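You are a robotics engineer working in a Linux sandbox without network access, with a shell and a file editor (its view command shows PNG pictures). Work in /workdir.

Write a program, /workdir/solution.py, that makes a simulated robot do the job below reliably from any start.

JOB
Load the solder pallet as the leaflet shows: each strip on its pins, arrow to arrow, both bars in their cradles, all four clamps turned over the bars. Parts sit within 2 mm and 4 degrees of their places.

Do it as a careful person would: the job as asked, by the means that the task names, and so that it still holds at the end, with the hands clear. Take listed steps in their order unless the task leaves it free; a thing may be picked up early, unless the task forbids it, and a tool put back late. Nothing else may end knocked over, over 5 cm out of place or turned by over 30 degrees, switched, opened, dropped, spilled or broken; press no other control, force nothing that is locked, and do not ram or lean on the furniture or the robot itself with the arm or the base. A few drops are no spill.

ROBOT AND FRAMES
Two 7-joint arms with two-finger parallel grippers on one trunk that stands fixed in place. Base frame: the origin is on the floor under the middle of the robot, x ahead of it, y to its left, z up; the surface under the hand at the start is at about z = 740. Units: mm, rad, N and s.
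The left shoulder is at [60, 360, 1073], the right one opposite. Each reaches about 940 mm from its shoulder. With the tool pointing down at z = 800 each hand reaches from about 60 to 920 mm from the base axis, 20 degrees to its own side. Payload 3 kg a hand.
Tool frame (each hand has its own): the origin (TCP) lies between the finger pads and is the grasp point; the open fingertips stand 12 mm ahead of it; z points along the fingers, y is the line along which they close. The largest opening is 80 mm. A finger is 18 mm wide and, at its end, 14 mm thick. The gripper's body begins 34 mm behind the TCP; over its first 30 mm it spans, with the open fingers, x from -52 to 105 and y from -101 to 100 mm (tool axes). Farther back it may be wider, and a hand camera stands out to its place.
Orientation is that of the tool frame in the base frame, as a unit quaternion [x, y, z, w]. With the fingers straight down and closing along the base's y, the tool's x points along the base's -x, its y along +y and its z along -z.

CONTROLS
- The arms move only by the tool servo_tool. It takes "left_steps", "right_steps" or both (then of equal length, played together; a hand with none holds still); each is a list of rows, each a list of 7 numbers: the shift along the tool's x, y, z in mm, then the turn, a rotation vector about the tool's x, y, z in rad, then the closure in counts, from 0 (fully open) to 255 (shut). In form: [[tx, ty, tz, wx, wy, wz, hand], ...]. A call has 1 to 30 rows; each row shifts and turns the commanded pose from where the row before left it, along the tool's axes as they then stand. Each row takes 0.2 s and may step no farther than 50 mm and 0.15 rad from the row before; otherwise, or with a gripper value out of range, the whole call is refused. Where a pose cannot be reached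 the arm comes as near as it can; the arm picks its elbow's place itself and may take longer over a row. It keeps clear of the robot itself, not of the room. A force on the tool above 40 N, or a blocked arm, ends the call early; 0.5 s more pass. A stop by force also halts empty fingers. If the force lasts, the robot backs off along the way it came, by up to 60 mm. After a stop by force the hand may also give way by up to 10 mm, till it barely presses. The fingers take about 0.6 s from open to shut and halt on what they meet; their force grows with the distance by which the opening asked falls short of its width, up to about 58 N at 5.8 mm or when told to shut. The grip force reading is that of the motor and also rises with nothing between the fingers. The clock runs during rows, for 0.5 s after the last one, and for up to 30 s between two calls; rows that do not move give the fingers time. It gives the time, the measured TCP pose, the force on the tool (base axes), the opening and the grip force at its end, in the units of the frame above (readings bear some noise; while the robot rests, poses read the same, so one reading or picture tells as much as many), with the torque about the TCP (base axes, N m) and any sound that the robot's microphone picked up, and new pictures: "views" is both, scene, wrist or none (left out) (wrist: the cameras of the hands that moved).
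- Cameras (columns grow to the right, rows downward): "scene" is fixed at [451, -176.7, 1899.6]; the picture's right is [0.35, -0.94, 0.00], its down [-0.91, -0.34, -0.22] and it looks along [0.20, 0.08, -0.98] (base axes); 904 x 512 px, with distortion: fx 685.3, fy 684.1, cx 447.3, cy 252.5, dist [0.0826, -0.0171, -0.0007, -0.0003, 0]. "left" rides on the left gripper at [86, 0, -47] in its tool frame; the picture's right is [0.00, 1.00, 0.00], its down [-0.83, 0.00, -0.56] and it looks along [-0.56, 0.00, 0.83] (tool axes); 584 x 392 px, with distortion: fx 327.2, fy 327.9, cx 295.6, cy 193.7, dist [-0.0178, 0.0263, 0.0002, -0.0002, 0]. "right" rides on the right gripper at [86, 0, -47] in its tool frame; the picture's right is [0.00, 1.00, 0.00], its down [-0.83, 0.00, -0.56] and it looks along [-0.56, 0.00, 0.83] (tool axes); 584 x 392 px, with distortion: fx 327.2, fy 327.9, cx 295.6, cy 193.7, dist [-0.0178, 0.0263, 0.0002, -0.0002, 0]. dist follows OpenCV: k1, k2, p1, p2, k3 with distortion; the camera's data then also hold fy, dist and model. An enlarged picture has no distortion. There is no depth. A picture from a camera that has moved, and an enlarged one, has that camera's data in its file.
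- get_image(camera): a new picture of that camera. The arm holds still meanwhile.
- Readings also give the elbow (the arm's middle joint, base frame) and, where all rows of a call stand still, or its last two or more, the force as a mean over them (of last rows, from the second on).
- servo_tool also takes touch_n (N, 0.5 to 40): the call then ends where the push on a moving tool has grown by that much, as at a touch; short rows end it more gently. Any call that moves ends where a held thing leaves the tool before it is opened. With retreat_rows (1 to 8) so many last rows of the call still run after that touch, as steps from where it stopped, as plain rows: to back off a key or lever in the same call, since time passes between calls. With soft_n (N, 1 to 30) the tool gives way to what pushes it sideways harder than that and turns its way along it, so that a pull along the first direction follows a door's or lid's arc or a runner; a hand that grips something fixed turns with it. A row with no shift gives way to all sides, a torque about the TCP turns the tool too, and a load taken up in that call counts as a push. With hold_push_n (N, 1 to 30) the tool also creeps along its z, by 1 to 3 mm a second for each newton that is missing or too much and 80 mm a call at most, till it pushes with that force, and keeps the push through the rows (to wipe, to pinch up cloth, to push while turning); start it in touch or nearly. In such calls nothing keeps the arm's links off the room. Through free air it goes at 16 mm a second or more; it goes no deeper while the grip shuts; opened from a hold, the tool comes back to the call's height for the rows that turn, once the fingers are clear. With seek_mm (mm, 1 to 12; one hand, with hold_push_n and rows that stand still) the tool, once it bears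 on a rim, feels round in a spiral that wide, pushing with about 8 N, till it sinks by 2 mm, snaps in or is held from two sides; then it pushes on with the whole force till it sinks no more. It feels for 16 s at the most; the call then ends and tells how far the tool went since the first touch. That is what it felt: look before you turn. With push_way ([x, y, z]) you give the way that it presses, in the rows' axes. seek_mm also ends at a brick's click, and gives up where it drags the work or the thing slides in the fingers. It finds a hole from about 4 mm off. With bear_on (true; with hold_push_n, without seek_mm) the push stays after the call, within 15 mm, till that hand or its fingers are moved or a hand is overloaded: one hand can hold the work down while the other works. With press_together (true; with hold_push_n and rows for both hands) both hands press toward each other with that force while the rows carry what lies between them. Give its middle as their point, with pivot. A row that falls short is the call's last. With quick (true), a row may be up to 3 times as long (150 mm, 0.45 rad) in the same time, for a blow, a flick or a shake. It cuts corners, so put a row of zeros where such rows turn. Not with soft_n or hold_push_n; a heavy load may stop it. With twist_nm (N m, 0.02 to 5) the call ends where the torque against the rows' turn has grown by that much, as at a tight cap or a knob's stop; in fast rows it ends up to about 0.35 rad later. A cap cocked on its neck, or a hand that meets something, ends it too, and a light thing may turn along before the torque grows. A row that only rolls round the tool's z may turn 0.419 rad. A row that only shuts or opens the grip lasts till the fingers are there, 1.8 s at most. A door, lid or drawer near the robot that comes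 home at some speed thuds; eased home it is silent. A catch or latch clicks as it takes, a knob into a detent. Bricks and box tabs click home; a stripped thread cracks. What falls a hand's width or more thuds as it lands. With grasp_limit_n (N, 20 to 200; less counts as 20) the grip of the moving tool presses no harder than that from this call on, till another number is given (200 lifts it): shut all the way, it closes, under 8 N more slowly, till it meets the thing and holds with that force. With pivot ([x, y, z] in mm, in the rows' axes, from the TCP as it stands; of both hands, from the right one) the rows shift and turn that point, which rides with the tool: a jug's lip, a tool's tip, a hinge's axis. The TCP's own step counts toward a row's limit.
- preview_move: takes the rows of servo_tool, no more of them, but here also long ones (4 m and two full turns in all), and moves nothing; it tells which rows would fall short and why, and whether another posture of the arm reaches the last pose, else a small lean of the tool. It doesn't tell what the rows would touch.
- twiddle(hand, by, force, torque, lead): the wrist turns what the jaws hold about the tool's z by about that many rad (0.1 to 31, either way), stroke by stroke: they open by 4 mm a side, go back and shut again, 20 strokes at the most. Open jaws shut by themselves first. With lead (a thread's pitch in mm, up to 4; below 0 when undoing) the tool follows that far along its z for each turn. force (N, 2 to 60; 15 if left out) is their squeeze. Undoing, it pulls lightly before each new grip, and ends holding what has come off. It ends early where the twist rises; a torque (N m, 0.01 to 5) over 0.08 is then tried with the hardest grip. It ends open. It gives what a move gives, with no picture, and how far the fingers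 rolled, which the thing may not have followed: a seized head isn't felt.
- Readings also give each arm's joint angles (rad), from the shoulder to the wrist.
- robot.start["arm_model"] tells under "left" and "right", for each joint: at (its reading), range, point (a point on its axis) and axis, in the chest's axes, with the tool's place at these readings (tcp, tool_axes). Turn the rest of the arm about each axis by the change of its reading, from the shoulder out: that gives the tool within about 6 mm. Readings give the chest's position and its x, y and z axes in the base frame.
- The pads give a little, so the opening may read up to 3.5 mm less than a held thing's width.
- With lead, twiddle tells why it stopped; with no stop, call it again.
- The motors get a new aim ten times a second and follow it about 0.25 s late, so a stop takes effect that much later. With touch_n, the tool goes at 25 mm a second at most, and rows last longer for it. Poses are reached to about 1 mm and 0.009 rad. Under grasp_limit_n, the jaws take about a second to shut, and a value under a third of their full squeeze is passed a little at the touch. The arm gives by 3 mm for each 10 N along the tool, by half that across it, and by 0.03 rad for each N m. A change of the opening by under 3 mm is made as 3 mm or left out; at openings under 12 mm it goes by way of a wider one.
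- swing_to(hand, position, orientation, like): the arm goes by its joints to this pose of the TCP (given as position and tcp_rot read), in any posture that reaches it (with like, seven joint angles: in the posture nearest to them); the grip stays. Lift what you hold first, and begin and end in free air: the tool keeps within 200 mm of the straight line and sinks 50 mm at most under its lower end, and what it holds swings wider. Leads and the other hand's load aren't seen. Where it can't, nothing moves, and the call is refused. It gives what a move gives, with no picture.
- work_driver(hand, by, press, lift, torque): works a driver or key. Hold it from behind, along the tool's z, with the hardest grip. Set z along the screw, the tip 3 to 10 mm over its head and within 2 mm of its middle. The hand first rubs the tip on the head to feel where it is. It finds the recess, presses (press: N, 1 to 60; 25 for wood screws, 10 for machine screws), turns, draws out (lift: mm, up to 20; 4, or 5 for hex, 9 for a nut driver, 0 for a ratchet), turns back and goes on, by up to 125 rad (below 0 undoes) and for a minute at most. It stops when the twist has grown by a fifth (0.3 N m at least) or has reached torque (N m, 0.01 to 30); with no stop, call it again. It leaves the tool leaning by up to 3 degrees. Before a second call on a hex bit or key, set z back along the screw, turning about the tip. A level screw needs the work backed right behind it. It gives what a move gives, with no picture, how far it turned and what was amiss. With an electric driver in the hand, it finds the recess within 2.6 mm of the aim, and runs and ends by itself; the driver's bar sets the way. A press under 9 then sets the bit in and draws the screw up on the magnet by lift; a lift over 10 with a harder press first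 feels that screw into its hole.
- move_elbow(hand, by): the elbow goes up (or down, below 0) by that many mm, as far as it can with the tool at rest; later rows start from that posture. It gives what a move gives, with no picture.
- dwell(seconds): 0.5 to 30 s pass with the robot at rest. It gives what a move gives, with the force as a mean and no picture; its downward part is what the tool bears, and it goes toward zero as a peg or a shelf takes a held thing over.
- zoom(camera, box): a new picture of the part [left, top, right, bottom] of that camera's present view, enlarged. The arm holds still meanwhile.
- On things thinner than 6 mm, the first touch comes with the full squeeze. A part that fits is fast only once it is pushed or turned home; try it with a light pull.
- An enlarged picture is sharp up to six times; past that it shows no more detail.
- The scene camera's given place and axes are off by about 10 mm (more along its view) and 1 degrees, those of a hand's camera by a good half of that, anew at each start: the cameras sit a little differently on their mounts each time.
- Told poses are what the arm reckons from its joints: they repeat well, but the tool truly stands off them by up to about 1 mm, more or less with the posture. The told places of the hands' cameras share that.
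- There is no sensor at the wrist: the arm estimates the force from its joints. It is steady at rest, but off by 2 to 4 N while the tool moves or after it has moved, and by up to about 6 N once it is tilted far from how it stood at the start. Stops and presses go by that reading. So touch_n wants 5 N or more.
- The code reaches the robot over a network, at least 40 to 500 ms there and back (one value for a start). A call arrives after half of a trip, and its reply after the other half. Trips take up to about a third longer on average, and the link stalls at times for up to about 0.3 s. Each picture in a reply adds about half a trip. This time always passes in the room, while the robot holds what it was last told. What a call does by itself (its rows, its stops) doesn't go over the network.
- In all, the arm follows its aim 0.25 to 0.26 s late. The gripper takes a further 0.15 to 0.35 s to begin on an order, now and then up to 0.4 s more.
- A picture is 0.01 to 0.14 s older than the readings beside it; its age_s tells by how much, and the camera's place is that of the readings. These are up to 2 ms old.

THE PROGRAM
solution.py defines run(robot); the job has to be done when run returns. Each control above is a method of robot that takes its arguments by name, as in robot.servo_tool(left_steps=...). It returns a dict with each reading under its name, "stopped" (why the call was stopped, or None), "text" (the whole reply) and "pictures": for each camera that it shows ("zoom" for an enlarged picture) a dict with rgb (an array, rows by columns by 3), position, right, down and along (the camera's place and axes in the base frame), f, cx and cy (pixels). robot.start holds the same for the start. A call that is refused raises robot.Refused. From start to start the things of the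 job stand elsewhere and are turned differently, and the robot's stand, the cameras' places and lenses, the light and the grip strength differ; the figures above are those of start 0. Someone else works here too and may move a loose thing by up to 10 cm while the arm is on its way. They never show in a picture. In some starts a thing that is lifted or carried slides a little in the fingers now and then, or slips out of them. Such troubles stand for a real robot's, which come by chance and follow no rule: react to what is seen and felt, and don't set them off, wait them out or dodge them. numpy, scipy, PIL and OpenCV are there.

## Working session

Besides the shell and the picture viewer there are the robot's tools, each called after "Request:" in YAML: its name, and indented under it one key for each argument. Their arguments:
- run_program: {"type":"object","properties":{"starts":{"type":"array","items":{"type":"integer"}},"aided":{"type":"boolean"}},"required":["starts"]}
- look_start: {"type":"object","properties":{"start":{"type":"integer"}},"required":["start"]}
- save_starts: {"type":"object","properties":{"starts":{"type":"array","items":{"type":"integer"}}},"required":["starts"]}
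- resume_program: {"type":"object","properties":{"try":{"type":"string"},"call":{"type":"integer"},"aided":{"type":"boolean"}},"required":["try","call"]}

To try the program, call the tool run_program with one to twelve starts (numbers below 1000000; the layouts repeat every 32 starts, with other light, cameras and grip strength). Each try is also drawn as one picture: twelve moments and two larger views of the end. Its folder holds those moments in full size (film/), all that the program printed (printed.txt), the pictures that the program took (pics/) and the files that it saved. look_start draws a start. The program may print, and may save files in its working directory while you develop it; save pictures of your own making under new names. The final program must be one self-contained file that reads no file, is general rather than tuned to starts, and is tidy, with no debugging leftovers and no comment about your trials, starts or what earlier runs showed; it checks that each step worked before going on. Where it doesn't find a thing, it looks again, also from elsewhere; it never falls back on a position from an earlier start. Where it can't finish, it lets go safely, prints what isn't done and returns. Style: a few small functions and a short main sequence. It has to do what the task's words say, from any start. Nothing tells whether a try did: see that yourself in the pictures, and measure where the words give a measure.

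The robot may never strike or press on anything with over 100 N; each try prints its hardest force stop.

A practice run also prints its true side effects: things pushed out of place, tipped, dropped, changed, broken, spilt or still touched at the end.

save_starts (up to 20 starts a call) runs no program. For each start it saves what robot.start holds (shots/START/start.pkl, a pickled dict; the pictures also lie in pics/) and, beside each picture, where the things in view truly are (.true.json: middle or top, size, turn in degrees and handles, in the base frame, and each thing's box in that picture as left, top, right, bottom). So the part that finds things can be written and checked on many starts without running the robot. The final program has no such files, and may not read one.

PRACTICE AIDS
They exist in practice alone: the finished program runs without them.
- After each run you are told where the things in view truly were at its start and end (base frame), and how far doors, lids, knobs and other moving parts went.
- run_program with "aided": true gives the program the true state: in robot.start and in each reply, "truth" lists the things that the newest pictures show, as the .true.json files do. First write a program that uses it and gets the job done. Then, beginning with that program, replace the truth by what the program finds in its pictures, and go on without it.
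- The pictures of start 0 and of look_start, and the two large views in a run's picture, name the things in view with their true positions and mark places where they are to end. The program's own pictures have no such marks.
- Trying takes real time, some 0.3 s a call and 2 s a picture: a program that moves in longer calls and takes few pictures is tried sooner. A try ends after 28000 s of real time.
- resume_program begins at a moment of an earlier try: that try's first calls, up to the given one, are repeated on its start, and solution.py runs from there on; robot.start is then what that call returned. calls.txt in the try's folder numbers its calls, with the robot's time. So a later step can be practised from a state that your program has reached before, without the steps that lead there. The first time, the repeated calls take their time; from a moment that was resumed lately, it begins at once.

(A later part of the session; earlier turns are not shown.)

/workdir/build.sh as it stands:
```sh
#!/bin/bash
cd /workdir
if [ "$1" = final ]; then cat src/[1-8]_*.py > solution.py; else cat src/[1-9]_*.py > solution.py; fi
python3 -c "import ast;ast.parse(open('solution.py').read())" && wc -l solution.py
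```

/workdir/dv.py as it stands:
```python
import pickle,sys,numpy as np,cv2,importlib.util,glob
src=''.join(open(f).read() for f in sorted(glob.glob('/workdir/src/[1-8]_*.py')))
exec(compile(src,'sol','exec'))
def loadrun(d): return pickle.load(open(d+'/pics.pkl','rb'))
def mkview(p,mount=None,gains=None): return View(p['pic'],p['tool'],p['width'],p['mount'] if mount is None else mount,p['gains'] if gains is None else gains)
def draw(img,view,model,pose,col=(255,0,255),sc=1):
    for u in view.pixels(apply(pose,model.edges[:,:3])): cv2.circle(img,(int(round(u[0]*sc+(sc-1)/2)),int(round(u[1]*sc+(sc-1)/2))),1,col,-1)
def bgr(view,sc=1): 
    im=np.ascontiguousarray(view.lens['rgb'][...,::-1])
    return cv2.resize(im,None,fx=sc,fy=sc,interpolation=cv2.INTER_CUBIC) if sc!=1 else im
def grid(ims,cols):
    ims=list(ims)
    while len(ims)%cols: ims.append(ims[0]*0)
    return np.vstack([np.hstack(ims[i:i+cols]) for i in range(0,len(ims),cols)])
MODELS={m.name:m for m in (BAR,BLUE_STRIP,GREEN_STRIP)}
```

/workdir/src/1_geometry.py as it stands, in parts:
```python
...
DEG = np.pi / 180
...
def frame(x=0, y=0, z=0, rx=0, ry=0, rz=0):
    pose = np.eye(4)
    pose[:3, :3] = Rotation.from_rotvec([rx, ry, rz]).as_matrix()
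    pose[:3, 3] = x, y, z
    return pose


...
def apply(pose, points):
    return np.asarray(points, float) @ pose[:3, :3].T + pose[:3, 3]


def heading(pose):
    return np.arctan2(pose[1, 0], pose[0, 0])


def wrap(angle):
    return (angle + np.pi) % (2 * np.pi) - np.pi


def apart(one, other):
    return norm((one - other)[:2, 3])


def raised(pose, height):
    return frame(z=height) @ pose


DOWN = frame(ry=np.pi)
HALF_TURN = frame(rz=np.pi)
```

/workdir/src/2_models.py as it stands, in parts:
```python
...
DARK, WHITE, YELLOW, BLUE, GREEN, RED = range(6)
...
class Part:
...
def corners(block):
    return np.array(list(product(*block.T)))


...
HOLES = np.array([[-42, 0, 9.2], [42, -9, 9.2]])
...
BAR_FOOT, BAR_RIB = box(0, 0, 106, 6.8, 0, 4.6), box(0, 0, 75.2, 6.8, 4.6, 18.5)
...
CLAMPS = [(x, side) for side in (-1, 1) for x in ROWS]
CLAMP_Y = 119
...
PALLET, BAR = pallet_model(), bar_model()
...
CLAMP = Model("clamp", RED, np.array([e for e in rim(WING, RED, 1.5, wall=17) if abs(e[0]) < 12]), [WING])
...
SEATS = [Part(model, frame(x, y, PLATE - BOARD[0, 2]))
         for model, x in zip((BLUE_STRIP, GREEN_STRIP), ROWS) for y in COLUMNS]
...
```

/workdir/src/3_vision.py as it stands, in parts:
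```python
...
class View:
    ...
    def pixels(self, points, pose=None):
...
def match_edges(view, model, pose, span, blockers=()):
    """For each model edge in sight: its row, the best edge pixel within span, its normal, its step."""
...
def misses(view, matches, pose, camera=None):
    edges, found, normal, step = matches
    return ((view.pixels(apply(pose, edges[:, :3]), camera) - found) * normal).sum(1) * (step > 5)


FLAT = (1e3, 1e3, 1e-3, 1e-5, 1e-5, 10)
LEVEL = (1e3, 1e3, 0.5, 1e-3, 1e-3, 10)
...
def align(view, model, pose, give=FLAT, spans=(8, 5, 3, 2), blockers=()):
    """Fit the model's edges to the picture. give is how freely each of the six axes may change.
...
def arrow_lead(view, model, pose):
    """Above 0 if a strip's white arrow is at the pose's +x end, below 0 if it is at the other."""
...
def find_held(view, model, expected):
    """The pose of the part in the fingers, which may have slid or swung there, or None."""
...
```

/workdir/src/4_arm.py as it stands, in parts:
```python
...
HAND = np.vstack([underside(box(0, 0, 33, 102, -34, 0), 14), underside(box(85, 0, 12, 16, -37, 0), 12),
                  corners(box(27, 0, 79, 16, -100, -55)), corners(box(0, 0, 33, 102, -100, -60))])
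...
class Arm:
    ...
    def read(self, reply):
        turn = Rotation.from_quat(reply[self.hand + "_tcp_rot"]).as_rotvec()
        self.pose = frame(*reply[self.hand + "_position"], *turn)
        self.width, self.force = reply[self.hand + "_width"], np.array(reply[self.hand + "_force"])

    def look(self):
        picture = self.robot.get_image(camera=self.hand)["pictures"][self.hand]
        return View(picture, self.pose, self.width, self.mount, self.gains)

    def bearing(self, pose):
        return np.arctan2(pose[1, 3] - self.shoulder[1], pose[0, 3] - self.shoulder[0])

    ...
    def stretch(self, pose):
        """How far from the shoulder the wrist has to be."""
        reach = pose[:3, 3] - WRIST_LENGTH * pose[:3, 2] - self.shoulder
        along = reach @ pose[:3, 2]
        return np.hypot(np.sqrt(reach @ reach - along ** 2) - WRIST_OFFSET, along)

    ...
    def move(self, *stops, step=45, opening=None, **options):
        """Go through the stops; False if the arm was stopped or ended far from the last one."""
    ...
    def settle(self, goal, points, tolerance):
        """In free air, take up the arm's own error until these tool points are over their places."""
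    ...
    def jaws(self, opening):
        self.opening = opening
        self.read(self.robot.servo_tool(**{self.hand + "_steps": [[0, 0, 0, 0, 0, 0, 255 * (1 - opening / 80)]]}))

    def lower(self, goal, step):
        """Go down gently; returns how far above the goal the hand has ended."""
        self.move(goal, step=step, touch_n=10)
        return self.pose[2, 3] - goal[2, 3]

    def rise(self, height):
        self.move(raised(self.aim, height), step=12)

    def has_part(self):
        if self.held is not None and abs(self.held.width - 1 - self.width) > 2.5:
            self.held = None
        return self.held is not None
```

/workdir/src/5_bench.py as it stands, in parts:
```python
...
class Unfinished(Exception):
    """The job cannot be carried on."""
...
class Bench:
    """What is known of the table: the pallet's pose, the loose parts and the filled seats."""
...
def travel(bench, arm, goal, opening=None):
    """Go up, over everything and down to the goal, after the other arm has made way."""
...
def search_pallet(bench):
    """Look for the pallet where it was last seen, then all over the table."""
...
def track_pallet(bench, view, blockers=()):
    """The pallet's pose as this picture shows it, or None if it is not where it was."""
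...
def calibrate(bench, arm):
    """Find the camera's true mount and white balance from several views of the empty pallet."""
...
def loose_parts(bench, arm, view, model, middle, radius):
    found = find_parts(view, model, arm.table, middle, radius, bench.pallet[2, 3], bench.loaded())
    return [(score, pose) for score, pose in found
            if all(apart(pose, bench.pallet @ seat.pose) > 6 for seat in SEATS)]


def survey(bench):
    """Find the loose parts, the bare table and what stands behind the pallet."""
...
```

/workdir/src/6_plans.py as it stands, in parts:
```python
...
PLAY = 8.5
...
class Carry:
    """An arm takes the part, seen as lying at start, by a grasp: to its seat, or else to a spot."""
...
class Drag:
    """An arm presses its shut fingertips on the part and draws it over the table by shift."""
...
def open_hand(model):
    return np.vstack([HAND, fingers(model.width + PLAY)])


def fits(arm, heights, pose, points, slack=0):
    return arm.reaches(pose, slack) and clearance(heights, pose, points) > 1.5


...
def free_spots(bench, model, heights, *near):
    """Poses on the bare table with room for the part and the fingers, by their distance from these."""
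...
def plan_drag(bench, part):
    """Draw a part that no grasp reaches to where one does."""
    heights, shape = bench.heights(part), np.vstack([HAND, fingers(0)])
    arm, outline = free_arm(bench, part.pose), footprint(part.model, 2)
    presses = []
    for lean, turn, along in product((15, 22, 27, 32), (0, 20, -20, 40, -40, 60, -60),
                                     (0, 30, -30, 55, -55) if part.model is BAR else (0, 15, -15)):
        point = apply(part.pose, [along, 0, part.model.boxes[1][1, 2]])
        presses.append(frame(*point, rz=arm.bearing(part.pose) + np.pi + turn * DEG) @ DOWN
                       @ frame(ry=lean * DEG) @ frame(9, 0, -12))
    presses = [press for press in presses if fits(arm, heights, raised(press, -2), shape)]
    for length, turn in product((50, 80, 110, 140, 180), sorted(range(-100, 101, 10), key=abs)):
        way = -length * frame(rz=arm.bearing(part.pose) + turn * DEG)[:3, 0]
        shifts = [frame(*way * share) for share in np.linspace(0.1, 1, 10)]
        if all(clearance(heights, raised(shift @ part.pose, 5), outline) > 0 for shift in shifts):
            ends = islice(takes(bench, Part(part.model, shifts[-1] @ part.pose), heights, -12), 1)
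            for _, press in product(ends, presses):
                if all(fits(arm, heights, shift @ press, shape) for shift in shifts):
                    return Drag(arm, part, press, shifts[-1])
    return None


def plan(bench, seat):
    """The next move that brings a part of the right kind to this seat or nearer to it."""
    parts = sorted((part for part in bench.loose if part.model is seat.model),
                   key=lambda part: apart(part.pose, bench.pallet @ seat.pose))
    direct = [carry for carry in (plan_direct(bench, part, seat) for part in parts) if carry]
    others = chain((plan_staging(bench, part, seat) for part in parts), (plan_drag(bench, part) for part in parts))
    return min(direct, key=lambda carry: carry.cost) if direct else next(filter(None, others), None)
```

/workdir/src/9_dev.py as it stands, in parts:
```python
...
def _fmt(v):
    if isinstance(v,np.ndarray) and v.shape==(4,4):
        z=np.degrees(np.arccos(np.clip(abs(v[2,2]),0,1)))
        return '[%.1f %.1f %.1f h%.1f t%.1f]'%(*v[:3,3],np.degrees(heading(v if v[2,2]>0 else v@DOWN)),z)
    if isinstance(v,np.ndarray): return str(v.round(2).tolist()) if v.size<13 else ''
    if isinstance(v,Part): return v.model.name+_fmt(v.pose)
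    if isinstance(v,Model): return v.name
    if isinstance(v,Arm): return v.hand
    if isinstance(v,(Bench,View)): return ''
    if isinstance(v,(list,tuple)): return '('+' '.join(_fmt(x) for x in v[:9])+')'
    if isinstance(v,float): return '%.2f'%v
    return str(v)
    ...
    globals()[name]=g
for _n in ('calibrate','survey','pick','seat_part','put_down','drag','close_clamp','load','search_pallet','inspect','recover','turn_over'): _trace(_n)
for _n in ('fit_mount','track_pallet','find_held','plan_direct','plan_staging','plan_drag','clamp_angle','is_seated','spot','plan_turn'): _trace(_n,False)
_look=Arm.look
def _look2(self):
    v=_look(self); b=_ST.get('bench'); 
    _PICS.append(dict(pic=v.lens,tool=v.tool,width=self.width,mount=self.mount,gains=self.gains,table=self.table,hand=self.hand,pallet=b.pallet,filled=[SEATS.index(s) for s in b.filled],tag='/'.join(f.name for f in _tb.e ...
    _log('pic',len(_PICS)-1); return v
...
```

```bash
cd /workdir && sed -i 's/product((15, 22, 27, 32), (0, 20/product((15, 22, 28, 34, 40, 45), (0, 20/; s/(0, 30, -30, 55, -55) if part.model is BAR else (0, 15, -15))/(0, 30, -30, 55, -55) if part.model is BAR else (0, 15, -15))/' src/6_plans.py && python3 t_plan.py 6 17
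cat > src/7_steps.py <<'EOF'

# ---------------------------------------------------------------- handling the parts

def spot_again(bench, arm, part, expected):
    """The part's pose as the hand's camera now shows it, if it is about where expected."""
    for _, pose in loose_parts(bench, arm, arm.look(), part.model, expected[:2, 3], 40):
        if part.model is BAR and pose[:3, 0] @ expected[:3, 0] < 0:
            pose = pose @ HALF_TURN
        if apart(pose, expected) < 40:
            part.pose = pose
            return True
    return False


def pick(bench, carry):
    """Look at the part from close by, grip it and lift it."""
    arm, part, start = carry.arm, carry.part, carry.start
    hover = 90 if part.model is BAR else 55
    for _ in range(3):
        travel(bench, arm, raised(start @ carry.grasp, hover), opening=part.model.width + PLAY)
        if not spot_again(bench, arm, part, start):
            survey(bench)
            return False
        goal = part.pose @ carry.grasp
        if not fits(arm, bench.heights(part), goal, open_hand(part.model), 5):
            return False
        if apart(part.pose, start) < 12 and abs(wrap(heading(part.pose) - heading(start))) < 10 * DEG:
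            break
        start = part.pose
    arm.move(raised(goal, 25), step=15)
    arm.settle(raised(goal, 25), np.zeros((1, 3)), 1)
    if arm.lower(goal, 3) < 2:
        arm.jaws(0)
        arm.held, arm.grasp = part.model, inv(part.pose) @ arm.pose
    if not arm.has_part():
        arm.jaws(part.model.width + PLAY)
    arm.rise(25)
    if not arm.has_part():
        survey(bench)
        return False
    bench.loose.remove(part)
    return True


def check_grip(arm, view):
    """Measure how the part sits in the fingers; returns its pose, or None."""
    pose = find_held(view, arm.held, arm.pose @ inv(arm.grasp)) if arm.has_part() else None
    if pose is not None:
        arm.grasp = inv(pose) @ arm.pose
    return pose


def release(arm):
    arm.jaws(arm.held.width + 5)
    arm.held = None
    arm.rise(50)


def put_down(bench, arm, spot):
    """Stand the held part on the table."""
    model = arm.held
    travel(bench, arm, raised(spot @ arm.grasp, 25))
    check_grip(arm, arm.look())
    if not arm.has_part():
        return False
    arm.move(raised(spot @ arm.grasp, 22), step=10)
    if arm.lower(raised(spot @ arm.grasp, -1), 2) > 5:
        arm.rise(30)
        return False
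    release(arm)
    bench.loose.append(Part(model, spot))
    return True


def set_aside(bench, arm):
    """Put what the hand holds on the nearest free spot."""
    tried = []
    while arm.has_part() and len(tried) < 4:
        heights = bench.heights()
        spot = next((spot for spot in free_spots(bench, arm.held, heights, arm.pose)
                     if all(apart(spot, other) > 100 for other in tried)
                     and fits(arm, heights, spot @ arm.grasp, open_hand(arm.held), -10)), None)
        if spot is None:
            break
        tried.append(spot)
        put_down(bench, arm, spot)
    if arm.has_part():
        raise Unfinished(f"no room was found to put the {arm.held.name} down")


def is_at(model, pose, goal, tolerance):
    points = corners(model.boxes[0])
    miss = apply(pose, points) - apply(goal, points)
    return norm(miss[:, :2], axis=1).max() < tolerance and abs(miss[:, 2]).max() < tolerance + 0.8


def seat_part(bench, arm, seat):
    """Line the held part up with its pins or cradles by sight, lower it and let go once it is home."""
    model = seat.model
    hover, marks = (40, BAR_FOOT * [1, 0, 0]) if model is BAR else (24, HOLES)
    for _ in range(5):
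        travel(bench, arm, raised(bench.pallet @ seat.pose @ arm.grasp, hover))
        view = arm.look()
        held = check_grip(arm, view)
        if held is None:
            return False
        pallet = track_pallet(bench, view, [(held, block) for block in model.boxes])
        if pallet is None:
            search_pallet(bench)
            continue
        goal = pallet @ seat.pose @ arm.grasp
        if not fits(arm, bench.heights(margin=0), goal, HAND, 6):
            return False
        if not is_at(model, held, raised(pallet @ seat.pose, hover), 5):
            continue
        arm.move(raised(goal, 8), step=6)
        arm.settle(raised(goal, 8), apply(inv(arm.grasp), marks), 0.35)
        if arm.lower(raised(goal, -1), 1.2) < 2.5 and arm.has_part():
            held = check_grip(arm, arm.look())
            if held is not None and is_at(model, held, pallet @ seat.pose, 2):
                release(arm)
                return True
        arm.rise(15)
    return False


def is_seated(bench, view, seat):
    """Whether the picture shows the part lying in this seat."""
    pallet = track_pallet(bench, view, [(bench.pallet @ seat.pose, block) for block in seat.model.boxes])
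    if pallet is None:
        return False
    goal = pallet @ seat.pose
    pose, share, _ = align(view, seat.model, goal, FLAT, (6, 4, 2))
    return share > 0.7 and is_at(seat.model, pose, goal, 2) and (
        seat.model is BAR or arrow_lead(view, seat.model, pose) > 0)


def drag(bench, job):
    """Look at the part from above the fingertips, press on it and draw it nearer."""
    arm, part, before = job.arm, job.part, job.part.pose
    travel(bench, arm, raised(job.press, 60), opening=0)
    if not spot_again(bench, arm, part, before):
        return survey(bench)
    if apart(part.pose, before) < 4:
        press = raised(frame(*(part.pose - before)[:3, 3]) @ job.press, -2.5)
        arm.move(raised(press, 12), step=12)
        arm.settle(raised(press, 12), np.zeros((1, 3)), 1)
        if arm.move(press, step=2, touch_n=20):
            arm.move(job.shift @ press, step=5)
            part.pose = job.shift @ part.pose
        arm.rise(60)
        if not spot_again(bench, arm, part, part.pose):
            survey(bench)


def load(bench, seat):
    """Fill one seat with a part of its kind."""
    for _ in range(14):
        job = plan(bench, seat)
        if job is None:
            survey(bench)
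        elif isinstance(job, Drag):
            drag(bench, job)
        elif pick(bench, job):
            if job.spot is not None:
                done = put_down(bench, job.arm, job.spot)
            elif done := seat_part(bench, job.arm, seat):
                if is_seated(bench, job.arm.look(), seat):
                    bench.filled.append(seat)
                    return
                done = False
            if not done:
                set_aside(bench, job.arm)
                survey(bench)
    raise Unfinished(f"a {seat.model.name} could not be put in its place")


# ---------------------------------------------------------------- the clamps

def clamp_frame(pallet, clamp, angle):
    """The clamp's pose when it has been turned by this angle from open towards shut."""
    x, side = clamp
    return pallet @ frame(x, side * CLAMP_Y, rz=-side * angle)


def clamp_angle(bench, view, clamp):
    """How far the picture shows the clamp turned towards shut, or None."""
    pallet = track_pallet(bench, view)
    if pallet is None:
        return None
    tries = [align(view, CLAMP, clamp_frame(pallet, clamp, angle * DEG), PIVOT, (8, 4, 2)) for angle in range(0, 91, 15)]
    pose, share, _ = max(tries, key=evidence)
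    return -clamp[1] * heading(inv(pallet) @ pose) if share > 0.6 else None


def fork_poses(bench, arm, clamp, angles, lean, flip):
    """Tool poses with the fingers astride the wing at these angles, leaning away from the shoulder."""
    away = frame(rz=arm.bearing(clamp_frame(bench.pallet, clamp, 0)))
    tilt = away @ frame(ry=-lean) @ inv(away)
    poses = []
    for angle in angles:
        wing = clamp_frame(bench.pallet, clamp, angle) @ frame(z=45 + 12 * np.sin(lean))
        poses.append(frame(*wing[:3, 3]) @ tilt @ frame(rz=heading(wing) + flip) @ DOWN)
    return poses


def plan_turn(bench, clamp, angle):
    """The arm, its lean and its poses for turning the clamp from this angle to a little past shut."""
    heights, angles = bench.heights(margin=0), np.linspace(angle, 103 * DEG, 12)
    arms = sorted(bench.arms, key=lambda arm: arm.stretch(clamp_frame(bench.pallet, clamp, 0) @ DOWN))
    for lean, arm, flip in product(np.arange(0, 26, 4) * DEG, arms, (0, np.pi)):
        poses = fork_poses(bench, arm, clamp, angles, lean, flip)
        if all(fits(arm, heights, pose, HAND) for pose in poses):
            return arm, lean, flip, angles
    raise Unfinished("a clamp is out of reach")


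def close_clamp(bench, clamp):
    """Set the fingers loosely astride the red wing and turn it to its stop; check by sight."""
    angle = 0
    for _ in range(6):
        arm, lean, flip, angles = plan_turn(bench, clamp, angle)
        travel(bench, arm, raised(fork_poses(bench, arm, clamp, angles, lean, flip)[0], 50), opening=28)
        angle = clamp_angle(bench, arm.look(), clamp)
        if angle is None:
            search_pallet(bench)
            angle = 0
        elif abs(angle - angles[0]) < 12 * DEG:
            poses = fork_poses(bench, arm, clamp, np.linspace(angle, angles[-1], 12), lean, flip)
            arm.move(raised(poses[0], 22), step=15)
            arm.settle(raised(poses[0], 22), np.zeros((1, 3)), 0.7)
            if arm.lower(poses[0], 4) < 3:
                arm.jaws(10 + 10 * np.sin(lean))
                arm.move(*poses[1:], poses[-2])
                arm.jaws(28)
            arm.rise(50)
            angle = clamp_angle(bench, arm.look(), clamp) or 0
            if angle > 85 * DEG:
                return
    raise Unfinished("a clamp could not be turned over its bar")
EOF
sed -i 's/^HELD = .*/&\nPIVOT = (0.3, 0.3, 0.3, 1e-5, 1e-5, 10)/' src/3_vision.py
cat > src/8_main.py <<'EOF'


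def run(robot):
    bench = Bench(robot)
    try:
        search_pallet(bench)
        for arm in bench.arms[::-1]:
            calibrate(bench, arm)
        survey(bench)
        for seat in SEATS:
            load(bench, seat)
        for clamp in CLAMPS:
            close_clamp(bench, clamp)
    except (Unfinished, robot.Refused) as problem:
        print("Not done:", problem)
    for arm in bench.arms:
        travel(bench, arm, arm.rest, opening=80)
EOF
sed -i "s/'search_pallet','inspect'/'search_pallet','set_aside','inspect'/; s/'plan_direct','plan_staging','plan_drag',/'plan','spot_again',/" src/9_dev.py
python3 - <<'EOF'
p='/workdir/src/9_dev.py'; s=open(p).read()
s=s.replace("    if isinstance(v,Model):","    if isinstance(v,Carry): return 'Carry(%s %s %s c%.1f %s)'%(v.arm.hand,_fmt(v.part),_fmt(v.grasp),v.cost,_fmt(v.spot))\n    if isinstance(v,Drag): return 'Drag(%s %s %s %s)'%(v.arm.hand,_fmt(v.part),_fmt(v.press),_fmt(v.shift))\n    if isinstance(v,Model):")
s=s.replace("filled=[","held=self.held and self.held.name,grasp=self.grasp,filled=[")
open(p,'w').write(s)
EOF
./build.sh
```

```text
6 0.2s r[f0 s12 p0] r stagel[] r r l[f1 s-24 p-10] DRAGl gre(-95,102) stagel[] r r r
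17 0.2s r stagel[] r[f0 s-12 p0] DRAGr blu(-78,13) r[f0 s24 p0] r r r[f0 s-24 p-25] r l[f1 s55 p0]
1170 solution.py
```

Request:
run_program:
  starts: [2]

```text
start 2: the program ran to its end; ended at 1186 s after 500 calls; force stops 0; side effects: none; picture: runs/009_start2/film.png
truly, at the start (base frame, mm): green socket strip middle [556.0, 30.0, 748.0], turned -100.0 degrees; green socket strip middle [723.0, -461.0, 748.0], turned 155.0 degrees; green socket strip middle [703.0, 33.0, 748.0], turned 30.0 degrees; blue socket strip middle [515.0, -373.0, 748.0], turned 122.0 degrees; blue socket strip middle [527.0, 128.0, 748.0], turned -19.0 degrees; blue socket strip middle [580.0, -502.0, 748.0], turned 57.0 degrees; hold-down bar middle [740.0, 242.0, 749.0], turned -174.0 degrees; hold-down bar middle [756.0, -585.0, 749.0], turned -165.0 degrees; front right turn clamp middle [608.0, -289.0, 774.0], turned to 0.0 degrees (shut 0.0, open 90.0); front left turn clamp middle [608.0, -51.0, 774.0], turned to 0.0 degrees (shut 0.0, open 90.0); black solder pallet middle [665.0, -170.0, 752.0], turned -90.0 degrees; back right turn clamp middle [728.0, -289.0, 774.0], turned to 0.0 degrees (shut 0.0, open 90.0); back left turn clamp middle [728.0, -51.0, 774.0], turned to 0.0 degrees (shut 0.0, open 90.0); leaflet middle [942.0, -94.0, 873.0], turned -86.0 degrees
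truly, at the end (base frame, mm): green socket strip middle [556.0, 30.0, 748.0], turned -100.0 degrees; green socket strip middle [723.0, -461.0, 748.0], turned 155.0 degrees; green socket strip middle [703.0, 33.0, 748.0], turned 30.0 degrees; blue socket strip middle [725.0, -170.0, 751.0], turned -90.0 degrees; blue socket strip middle [725.0, -112.0, 751.0], turned -90.0 degrees; blue socket strip middle [453.0, -450.0, 748.0], turned -179.0 degrees; hold-down bar middle [740.0, 242.0, 749.0], turned -174.0 degrees; hold-down bar middle [756.0, -585.0, 749.0], turned -165.0 degrees; front right turn clamp middle [608.0, -289.0, 774.0], turned to 0.0 degrees (shut 0.0, open 90.0)
truly, parts that move: front right turn clamp turns from 0 (shut) to 90 (open) degrees: 0 at the start, 0 to 0 on the way, 0 at the end; front left turn clamp turns from 0 (shut) to 90 (open) degrees: 0 at the start, 0 to 0 on the way, 0 at the end; back right turn clamp turns from 0 (shut) to 90 (open) degrees: 0 at the start, 0 to 0 on the way, 0 at the end; back left turn clamp turns from 0 (shut) to 90 (open) degrees: 0 at the start, 0 to 0 on the way, 0 at the end
Not done: a blue strip could not be put in its place
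```

```bash
cd /workdir && sed -n '/^>load/,$p' runs/009_start2/log.txt | head -120 | cut -c1-230
```

```text
>load  blue strip[60.0 58.0 2.8 h0.0 t0.0]
  <plan Carry(right blue strip[527.4 128.7 739.6 h71.7 t0.0] [0.0 0.0 23.1 h0.0 t0.0] c0.0 None) 0.0s
  >pick  Carry(right blue strip[527.4 128.7 739.6 h71.7 t0.0] [0.0 0.0 23.1 h0.0 t0.0] c0.0 None)
    .39 l [379.7 430.2 1049.9 h-0.1 t0.3] w 80.00 F [-0.2, -0.3, -0.1] j [-0.2, -0.7, -0.0, 2.8, 0.0, 1.1, -0.2] t 96.20 
    .40 r [527.4 128.7 817.6 h71.6 t0.3] w 29.80 F [0.0, 1.2, 0.6] j [0.6, 0.7, 0.2, 1.7, -0.2, 0.7, -0.3] t 101.30 
      pic 17
    <spot_again True 0.1s
    .42 r [526.9 127.5 787.4 h71.4 t0.2] w 29.80 F [-1.0, 0.7, 1.7] j [0.6, 0.8, 0.2, 1.7, -0.2, 0.7, -0.3] t 103.10 
    .43 r [526.8 127.6 762.5 h71.6 t0.2] w 29.80 F [-1.5, 0.6, 1.6] j [0.6, 0.8, 0.2, 1.7, -0.2, 0.7, -0.3] t 105.70 
    .44 r [526.8 127.6 762.6 h71.0 t0.2] w 20.50 F [-1.8, 0.7, 1.1] j [0.6, 0.8, 0.2, 1.7, -0.2, 0.7, -0.3] t 107.00 
    .45 r [527.4 128.1 787.0 h71.0 t0.3] w 20.50 F [-0.8, 1.0, -1.3] j [0.6, 0.8, 0.2, 1.7, -0.2, 0.7, -0.3] t 108.50 
  <pick True 0.2s
  >seat_part  right blue strip[60.0 58.0 2.8 h0.0 t0.0]
    .46 r [724.8 -112.2 788.9 h-0.1 t0.1] w 20.50 F [-1.3, 0.7, -0.8] j [0.4, 0.9, -0.1, 1.5, 0.1, 0.8, 0.3] t 112.70 
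    pic 18
    <find_held [725.7 -111.8 765.5 h-0.0 t0.3] 0.0s
    <track_pallet [665.2 -169.8 739.2 h-0.0 t0.0] 0.0s
    .48 r [725.0 -112.4 773.2 h-0.1 t0.1] w 20.50 F [-0.6, 1.1, 0.4] j [0.4, 0.9, -0.1, 1.5, 0.1, 0.8, 0.3] t 114.50 
    .49 r [723.6 -112.4 772.9 h-0.1 t0.5] w 20.50 F [-1.0, 0.6, 0.1] j [0.4, 0.9, -0.1, 1.5, 0.1, 0.7, 0.3] t 115.50 
    .50 r [724.8 -112.2 774.2 h-0.1 t0.5] w 20.50 F [-0.1, -0.1, -1.7] j [0.4, 0.9, -0.1, 1.5, 0.1, 0.8, 0.3] t 116.60 
    .51 r [724.8 -112.1 773.0 h-0.1 t0.1] w 20.50 F [0.3, 1.5, 0.3] j [0.4, 0.9, -0.1, 1.5, 0.1, 0.8, 0.3] t 117.70 
    .52 r [724.2 -112.6 773.7 h-0.1 t0.1] w 20.50 F [0.2, 0.3, 0.7] j [0.4, 0.9, -0.1, 1.5, 0.1, 0.8, 0.3] t 118.70 
    .53 r [724.0 -112.2 773.5 h-0.1 t0.5] w 20.50 F [-1.3, 1.0, -0.8] j [0.4, 0.9, -0.1, 1.5, 0.1, 0.8, 0.3] t 119.80 
    .54 r [724.5 -112.1 765.3 h-0.1 t0.3] w 20.50 F [-1.6, 0.5, 2.6] j [0.4, 0.9, -0.1, 1.5, 0.1, 0.7, 0.3] t 122.30 
    pic 19
    <find_held [725.4 -111.7 741.7 h-0.1 t0.2] 0.0s
    .56 r [724.3 -112.1 765.3 h-0.1 t0.3] w 26.60 F [-0.8, -0.2, 0.4] j [0.4, 0.9, -0.1, 1.5, 0.1, 0.7, 0.3] t 124.20 
    .57 r [724.4 -112.7 813.9 h-0.1 t0.3] w 26.60 F [0.1, 0.2, 0.4] j [0.4, 0.8, -0.1, 1.5, 0.1, 0.8, 0.3] t 126.10 
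  <seat_part True 0.2s
  pic 20
    <track_pallet [665.2 -170.1 739.3 h-0.1 t0.0] 0.0s
  <is_seated True 0.1s
<load None 0.5s
>load  blue strip[60.0 0.0 2.8 h0.0 t0.0]
  <plan Carry(right blue strip[515.3 -373.2 739.6 h-148.0 t0.0] [0.0 0.0 23.1 h180.0 t0.0] c0.0 None) 0.0s
  >pick  Carry(right blue strip[515.3 -373.2 739.6 h-148.0 t0.0] [0.0 0.0 23.1 h180.0 t0.0] c0.0 None)
    .59 r [514.4 -373.3 816.8 h32.0 t0.3] w 30.40 F [-0.6, 0.5, -0.3] j [0.0, 0.3, -0.0, 2.5, 0.0, 0.3, -0.6] t 129.70 
      pic 21
    <spot_again True 0.1s
    .61 r [514.4 -373.3 787.2 h31.9 t0.3] w 30.40 F [-1.8, -0.2, -0.1] j [-0.0, 0.3, -0.0, 2.5, 0.0, 0.3, -0.6] t 131.50 
    .62 r [514.4 -373.3 762.5 h31.9 t0.2] w 30.40 F [-2.0, -0.8, 2.9] j [-0.0, 0.4, -0.0, 2.5, 0.0, 0.2, -0.6] t 134.10 
    .63 r [514.6 -373.3 762.7 h31.9 t0.2] w 20.50 F [-1.5, -0.4, 3.4] j [-0.0, 0.4, -0.0, 2.5, 0.0, 0.2, -0.6] t 135.20 
    .64 r [514.0 -373.5 786.2 h31.9 t0.3] w 20.50 F [-0.2, 1.1, -1.2] j [-0.0, 0.3, -0.0, 2.5, 0.0, 0.3, -0.6] t 136.60 
  <pick True 0.2s
  >seat_part  right blue strip[60.0 0.0 2.8 h0.0 t0.0]
    .65 r [724.9 -171.0 788.8 h179.4 t0.2] w 20.50 F [-1.0, 1.0, 0.5] j [-0.1, 0.9, 0.4, 1.6, -0.5, 0.8, -2.6] t 143.10 
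    pic 22
    <find_held [725.2 -170.5 765.7 h-0.6 t0.4] 0.0s
    <track_pallet [665.4 -169.9 739.4 h-0.1 t0.0] 0.0s
    .67 r [725.0 -171.1 772.1 h179.9 t0.3] w 20.50 F [-2.4, 1.2, 0.2] j [-0.1, 0.9, 0.4, 1.6, -0.5, 0.8, -2.6] t 144.90 
    .68 r [724.8 -169.9 773.2 h179.9 t0.3] w 20.50 F [-1.0, 0.8, 0.9] j [-0.1, 0.9, 0.4, 1.6, -0.5, 0.8, -2.6] t 146.00 
    .69 r [724.8 -169.9 773.2 h179.9 t0.3] w 20.50 F [-0.9, 0.8, 0.9] j [-0.1, 0.9, 0.4, 1.6, -0.5, 0.8, -2.6] t 147.00 
    .70 r [725.1 -170.8 773.1 h179.9 t0.3] w 20.50 F [-0.9, 0.1, 0.4] j [-0.1, 0.9, 0.4, 1.6, -0.5, 0.8, -2.6] t 148.10 
    .71 r [725.1 -170.5 773.5 h179.9 t0.6] w 20.50 F [-0.8, 1.3, 0.1] j [-0.1, 0.9, 0.4, 1.6, -0.5, 0.7, -2.6] t 149.10 
    .72 r [725.0 -170.4 765.9 h179.9 t0.5] w 20.50 F [-1.5, -0.2, 1.9] j [-0.1, 0.9, 0.4, 1.6, -0.5, 0.7, -2.6] t 151.60 
    pic 23
    <find_held [725.3 -170.3 742.6 h-0.1 t0.1] 0.0s
    .74 r [724.8 -170.4 765.4 h179.9 t0.4] w 26.60 F [-1.8, 1.2, 1.9] j [-0.1, 0.9, 0.4, 1.6, -0.5, 0.7, -2.6] t 153.40 
    .75 r [724.9 -170.3 815.1 h179.9 t0.4] w 26.60 F [-0.4, 0.4, -1.0] j [-0.1, 0.8, 0.4, 1.6, -0.4, 0.8, -2.6] t 155.30 
  <seat_part True 0.2s
  pic 24
    <track_pallet [665.5 -170.1 739.7 h-0.1 t0.0] 0.0s
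  <is_seated True 0.1s
<load None 0.5s
>load  blue strip[60.0 -58.0 2.8 h0.0 t0.0]
  <plan Carry(right blue strip[577.5 -500.8 739.6 h147.1 t0.0] [0.0 0.0 23.1 h0.0 t0.0] c0.0 None) 0.0s
  >pick  Carry(right blue strip[577.5 -500.8 739.6 h147.1 t0.0] [0.0 0.0 23.1 h0.0 t0.0] c0.0 None)
    .77 r [577.5 -501.3 817.9 h147.1 t0.2] w 30.40 F [-1.4, 1.4, -0.6] j [-0.6, 0.4, 0.3, 2.3, -0.3, 0.5, -2.6] t 159.10 
      pic 25
    <spot_again True 0.1s
    .79 r [580.5 -502.5 787.5 h147.2 t0.2] w 30.40 F [-1.0, 1.5, 0.0] j [-0.6, 0.5, 0.3, 2.2, -0.3, 0.4, -2.6] t 160.90 
    .80 r [580.4 -502.4 762.2 h147.2 t0.2] w 30.40 F [-0.6, 0.0, 1.0] j [-0.6, 0.6, 0.2, 2.2, -0.3, 0.4, -2.6] t 163.60 
    .81 r [580.4 -502.4 762.3 h147.2 t0.2] w 20.50 F [-0.8, -0.1, 0.5] j [-0.6, 0.6, 0.2, 2.2, -0.3, 0.4, -2.6] t 164.70 
    .82 r [579.9 -502.4 787.0 h147.2 t0.2] w 20.50 F [-0.6, 1.2, -0.5] j [-0.6, 0.5, 0.3, 2.2, -0.3, 0.4, -2.6] t 166.10 
  <pick True 0.2s
  >seat_part  right blue strip[60.0 -58.0 2.8 h0.0 t0.0]
    .83 r [724.7 -228.7 789.3 h0.2 t0.2] w 20.50 F [0.1, 0.3, 0.1] j [0.3, 0.8, -0.1, 1.7, 0.1, 0.7, 0.1] t 172.60 
    pic 26
    <find_held [725.9 -228.1 766.0 h0.1 t0.4] 0.0s
    <track_pallet None 0.1s
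    >search_pallet 
      .85 r [379.6 -430.4 1048.1 h0.2 t0.1] w 20.50 F [-0.7, 0.0, -0.4] j [0.1, -0.7, -0.3, 2.8, -0.2, 1.1, -0.1] t 177.70 
      .86 l [594.8 -107.4 1059.0 h-41.2 t10.2] w 80.00 F [-0.9, 1.2, 0.1] j [0.5, 0.8, 0.5, 1.0, -0.3, 1.6, 0.1] t 181.90 
      pic 27
    <search_pallet  0.3s
    .88 l [379.7 430.3 1050.0 h0.1 t0.2] w 80.00 F [-0.9, 1.0, 0.0] j [-0.2, -0.7, 0.0, 2.8, 0.0, 1.1, -0.2] t 186.70 
    .89 r [725.1 -228.2 790.2 h0.6 t0.2] w 20.50 F [-0.9, 1.2, 0.3] j [0.3, 0.8, -0.1, 1.7, 0.1, 0.7, 0.1] t 191.40 
    pic 28
    <find_held [726.1 -227.8 766.6 h0.5 t0.4] 0.0s
    <track_pallet None 0.1s
    >search_pallet 
      .91 r [379.6 -430.9 1048.1 h0.2 t0.0] w 20.50 F [-2.4, 1.9, -1.1] j [0.1, -0.7, -0.3, 2.8, -0.2, 1.1, -0.0] t 196.40 
      .92 l [594.5 -107.3 1058.7 h-41.0 t10.0] w 80.00 F [-0.6, -0.2, 0.6] j [0.4, 0.7, 0.5, 1.0, -0.3, 1.6, 0.1] t 200.70 
      pic 29
    <search_pallet  0.3s
    .94 l [379.5 430.2 1050.3 h-0.0 t0.3] w 80.00 F [-0.1, 0.2, 0.1] j [-0.2, -0.7, 0.0, 2.8, 0.0, 1.1, -0.2] t 205.70 
    .95 r [724.7 -228.4 789.3 h0.2 t0.1] w 20.50 F [-0.9, 1.1, 0.4] j [0.3, 0.8, -0.1, 1.7, 0.1, 0.7, 0.1] t 210.40 
    pic 30
    <find_held [726.0 -227.7 766.2 h0.1 t0.3] 0.0s
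    <track_pallet None 0.1s
    >search_pallet 
      .97 r [379.3 -430.4 1048.4 h0.2 t0.0] w 20.50 F [-1.0, 0.8, -1.3] j [0.1, -0.7, -0.3, 2.8, -0.2, 1.1, -0.0] t 215.40 
      .98 l [594.8 -107.8 1059.1 h-41.1 t9.9] w 80.00 F [-1.5, -0.2, 0.1] j [0.4, 0.8, 0.5, 1.0, -0.3, 1.6, 0.1] t 219.70 
      pic 31
    <search_pallet  0.3s
    .100 l [379.9 430.0 1049.8 h-0.0 t0.2] w 80.00 F [-0.2, 0.3, 0.0] j [-0.3, -0.7, 0.1, 2.8, 0.0, 1.1, -0.2] t 224.50 
    .101 r [725.1 -228.7 789.6 h0.2 t0.1] w 20.50 F [-0.6, 0.1, 0.1] j [0.3, 0.8, -0.1, 1.7, 0.1, 0.7, 0.1] t 229.10 
    pic 32
    <find_held [726.4 -228.0 766.4 h0.1 t0.3] 0.0s
    <track_pallet None 0.1s
    >search_pallet 
      .103 r [379.6 -430.6 1048.4 h0.2 t0.0] w 20.50 F [-1.0, 1.0, -0.9] j [0.1, -0.7, -0.3, 2.8, -0.2, 1.1, -0.0] t 234.20 
      .104 l [594.8 -107.2 1058.8 h-41.2 t10.1] w 80.00 F [-0.4, 0.8, 0.5] j [0.4, 0.8, 0.5, 1.0, -0.3, 1.6, 0.1] t 238.50 
      pic 33
    <search_pallet  0.3s
    .106 l [380.0 430.3 1050.0 h0.0 t0.2] w 80.00 F [-0.1, 0.0, 1.2] j [-0.3, -0.7, 0.1, 2.8, 0.0, 1.1, -0.3] t 243.30 
    .107 r [725.3 -228.9 789.6 h0.2 t0.1] w 20.50 F [-1.8, 2.0, -0.1] j [0.3, 0.8, -0.1, 1.7, 0.2, 0.7, 0.1] t 248.00 
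    pic 34
    <find_held [726.5 -228.5 766.4 h0.1 t0.3] 0.0s
    <track_pallet None 0.0s
```

```bash
cd /workdir && cat > t4.py <<'EOF'
from dv import *
R=loadrun('runs/009_start2'); ims=[]
for i in (17,18,19,20,22,24,26,28):
    p=R['pics'][i]; v=mkview(p); im=bgr(v,1.5)
    blk=[(p['pallet']@SEATS[k].pose,b) for k in p['filled'] for b in SEATS[k].model.boxes]
    if p['held']:
        m=MODELS[p['held']]; h=find_held(v,m,p['tool']@inv(p['grasp'])); blk+=[(h,b) for b in m.boxes]
    if i>17:
        pose,share,mt=align(v,PALLET,p['pallet'],LEVEL,(10,6,3,2),blk)
        al=match_edges(v,PALLET,pose,2,blk)
        print(i,share,(mt[0][:,7]==0).sum(),(al[0][:,7]==0).sum(),mt[0][:,7].sum(),al[0][:,7].sum())
        for u in v.pixels(apply(pose,al[0][:,:3])): cv2.circle(im,tuple(np.int32(u*1.5)),2,(0,0,255),-1)
        for u in v.pixels(apply(pose,mt[0][:,:3])): cv2.circle(im,tuple(np.int32(u*1.5)),2,(0,255,0),-1)
    ims.append(im)
cv2.imwrite('pics/t4.png',grid([ims[k] for k in (1,2,3,4,5,6)],2))
EOF
python3 t4.py
```

```text
18 0.5151515151515151 17 33 81.0 89.0
19 0.5 10 19 37.0 46.0
20 0.7090909090909091 39 55 86.0 109.0
22 0.7954545454545454 35 44 61.0 67.0
24 0.725 58 80 84.0 107.0
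26 0.17391304347826086 4 23 36.0 42.0
28 0.13043478260869565 3 23 42.0 48.0
```

View /workdir/pics/t4.png

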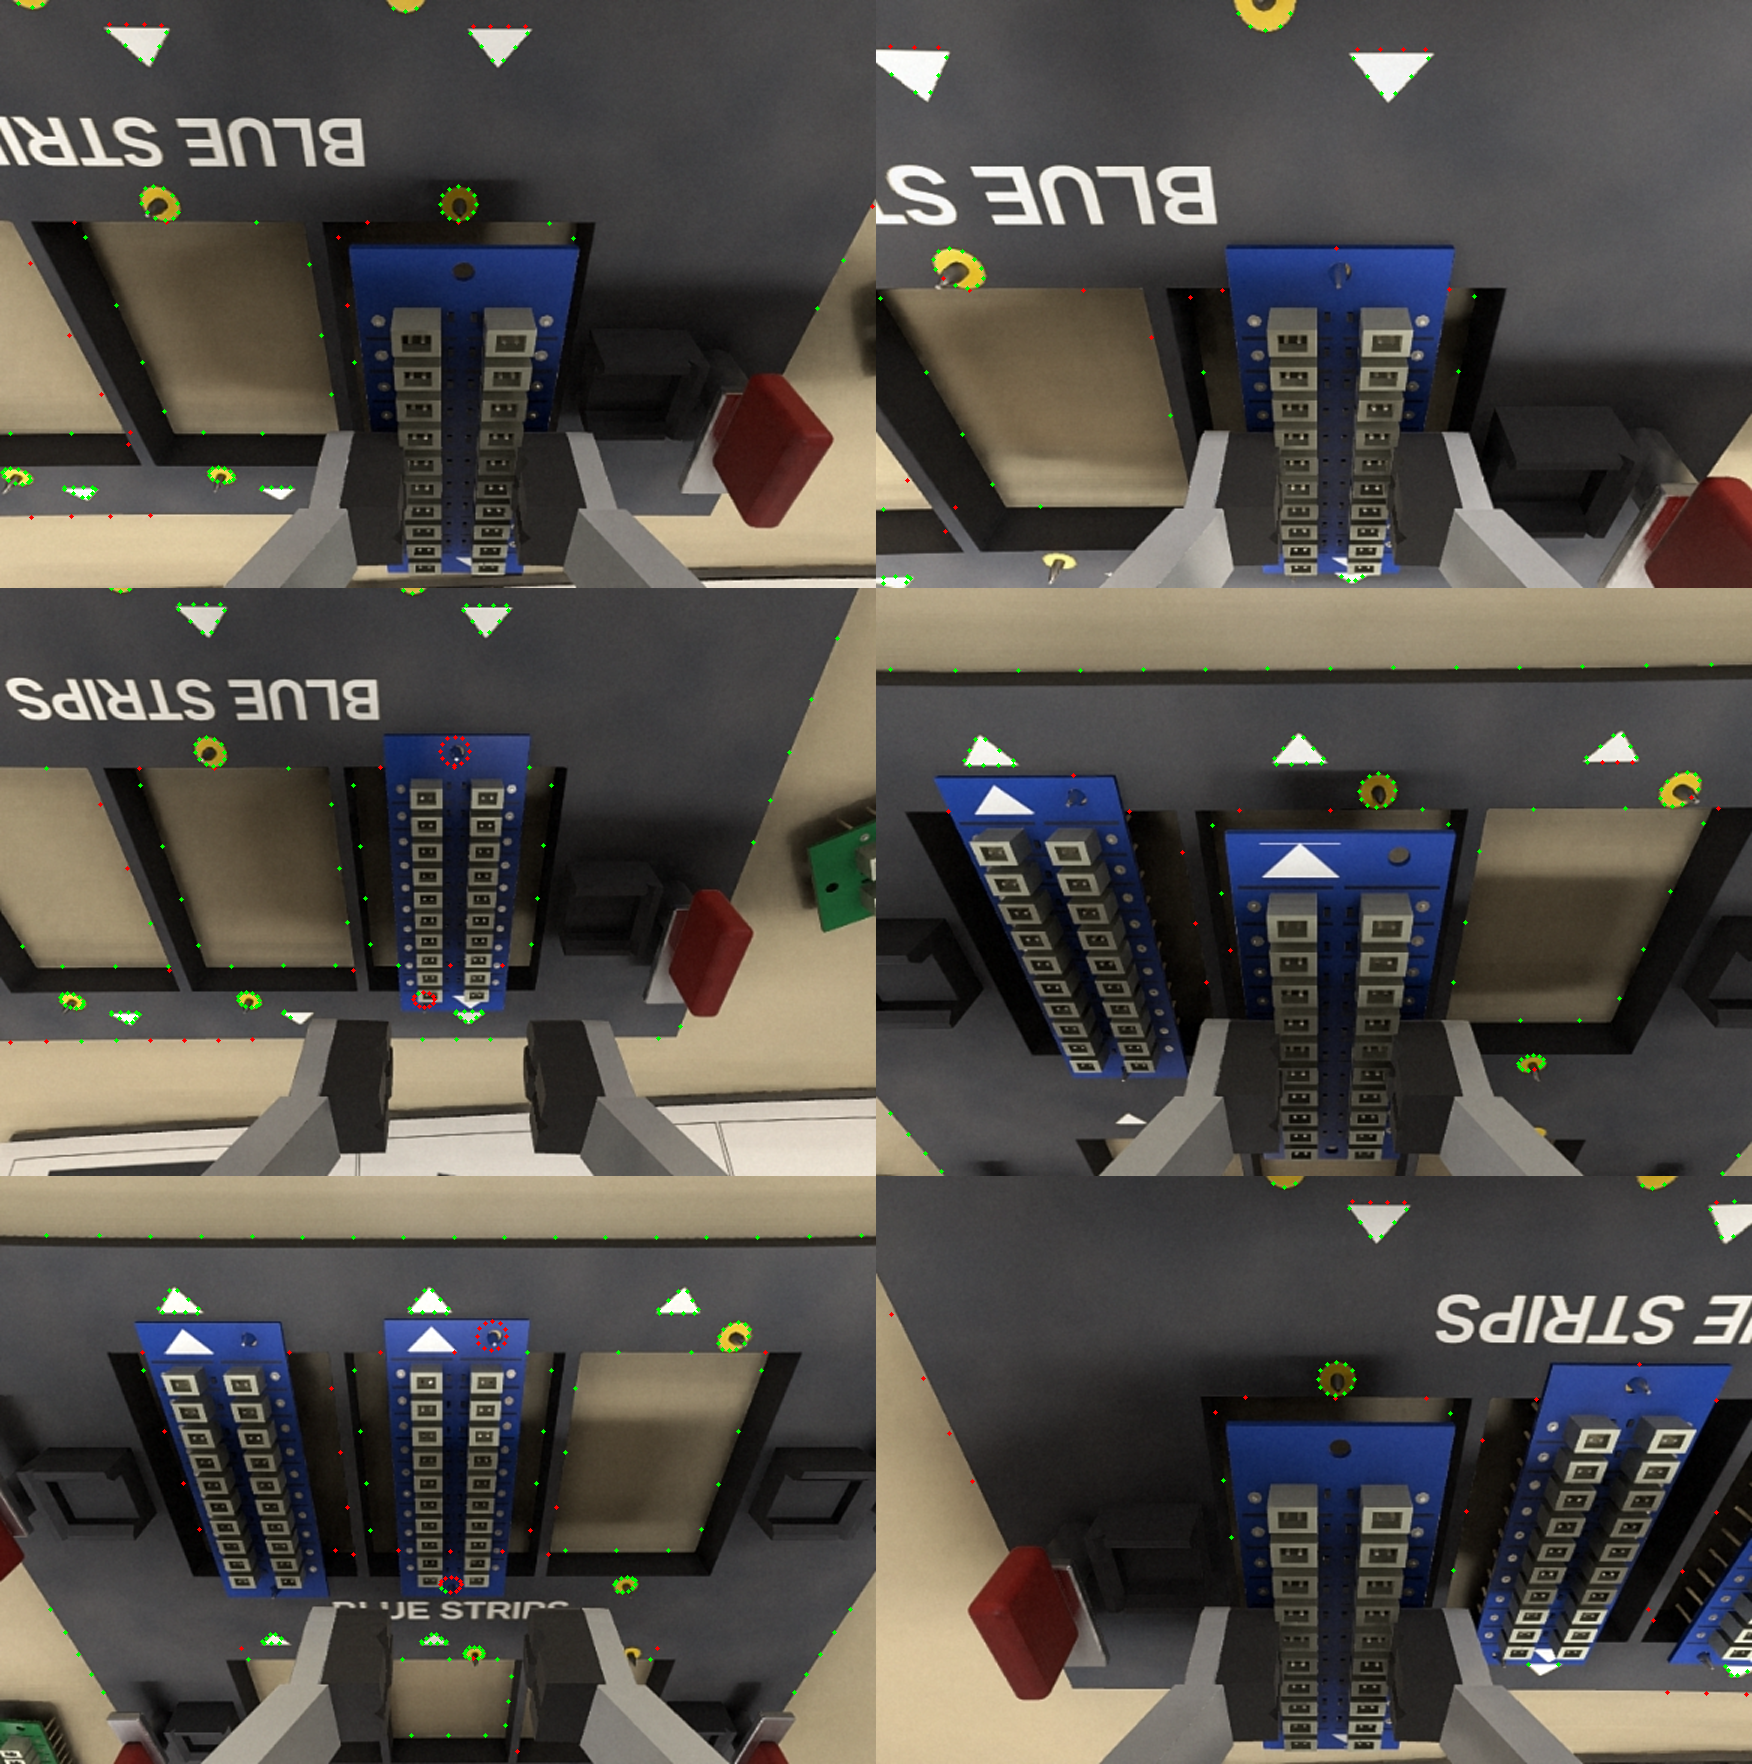

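```bash
cd /workdir && cat > t5.py <<'EOF'
from dv import *
import collections
acc=collections.defaultdict(list)
def cls(e):
    if e[7]:
        if e[6]==YELLOW: return 'ring %s'%('near' if abs((abs(e[0]-(60 if e[0]>0 else -60)+42)))<5 else 'far')+' n%+d%+d'%(round(e[3]*.7),round(e[4]*.7))
        return 'arrow n%.1f %.1f'%(e[3],e[4])
    if abs(e[0])>121 or abs(e[1])>137: return 'plate n%d %d z%d'%(e[3],e[4],e[2])
    return 'win n%d %d z%d'%(e[3],e[4],e[2])
for run in sys.argv[1:]:
  R=loadrun(run)
  for i,p in enumerate(R['pics'][:45]):
    if not('seat_part' in p['tag'] or p['tag'].endswith('load/_look2') or p['tag'].endswith('load') or 'calib' in p['tag']) or 'search' in p['tag']: continue
    v=mkview(p,R['mount'][p['hand']=='left'])
    blk=[(p['pallet']@SEATS[k].pose,b) for k in p['filled'] for b in SEATS[k].model.boxes]
    if p['held']:
        m=MODELS[p['held']]; h=find_held(v,m,p['tool']@inv(p['grasp'])); blk+=[(h,b) for b in m.boxes]
    pose,share,mt=align(v,PALLET,R['pallet'],LEVEL,(10,6,3,2),blk)
    al=match_edges(v,PALLET,pose,3,blk)
    e=al[0]; P=apply(pose,e[:,:3]); 
    sc=((v.pixels(apply(pose,e[:,:3]+np.c_[e[:,3:5],0*e[:,0]]))-v.pixels(P))*al[2]).sum(1)
    r=-misses(v,al,pose)/sc
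    for ee,rr,ss,pk in zip(e,r,sc,al[3]):
        if pk>8 and ss>1.2: acc[cls(ee)].append((rr,ss))
for k in sorted(acc):
    a=np.array(acc[k]); lo=a[a[:,1]<2.2,0]; hi=a[a[:,1]>=2.2,0]
    print(k,len(lo),np.median(lo).round(2) if len(lo) else '',len(hi),np.median(hi).round(2) if len(hi) else '')
EOF
python3 t5.py runs/009_start2
```

```text
arrow n-1.0 0.0 202 -0.12 90 -0.27
arrow n0.7 -0.7 163 0.17 89 -0.01
arrow n0.7 0.7 178 0.08 71 -0.05
plate n-1 0 z0 18 1.09 8 0.13
plate n-1 0 z12 87 -0.11 12 -0.2
plate n0 -1 z12 54 -0.42 26 -0.71
plate n0 1 z12 66 -0.36 22 -0.21
plate n1 0 z0 0  42 -0.04
plate n1 0 z12 118 -0.62 0 
ring far n+0+1 157 0.13 17 0.02
ring far n+0-1 156 0.11 18 -0.02
ring far n+1+0 157 0.04 57 -0.04
ring far n-1+0 162 0.1 13 -0.03
ring near n+0+1 169 0.08 40 -0.02
ring near n+0-1 171 0.09 33 -0.04
ring near n+1+0 150 -0.02 41 -0.07
ring near n-1+0 147 0.08 46 0.0
win n-1 0 z0 117 0.08 0 
win n-1 0 z12 28 -0.1 11 -0.24
win n0 -1 z0 128 0.02 14 0.02
win n0 -1 z12 84 -0.17 24 -0.32
win n0 1 z0 133 0.04 33 0.02
win n0 1 z12 69 -0.15 6 -0.26
win n1 0 z0 62 -0.04 5 -0.06
win n1 0 z12 53 -0.3 19 -0.34
```

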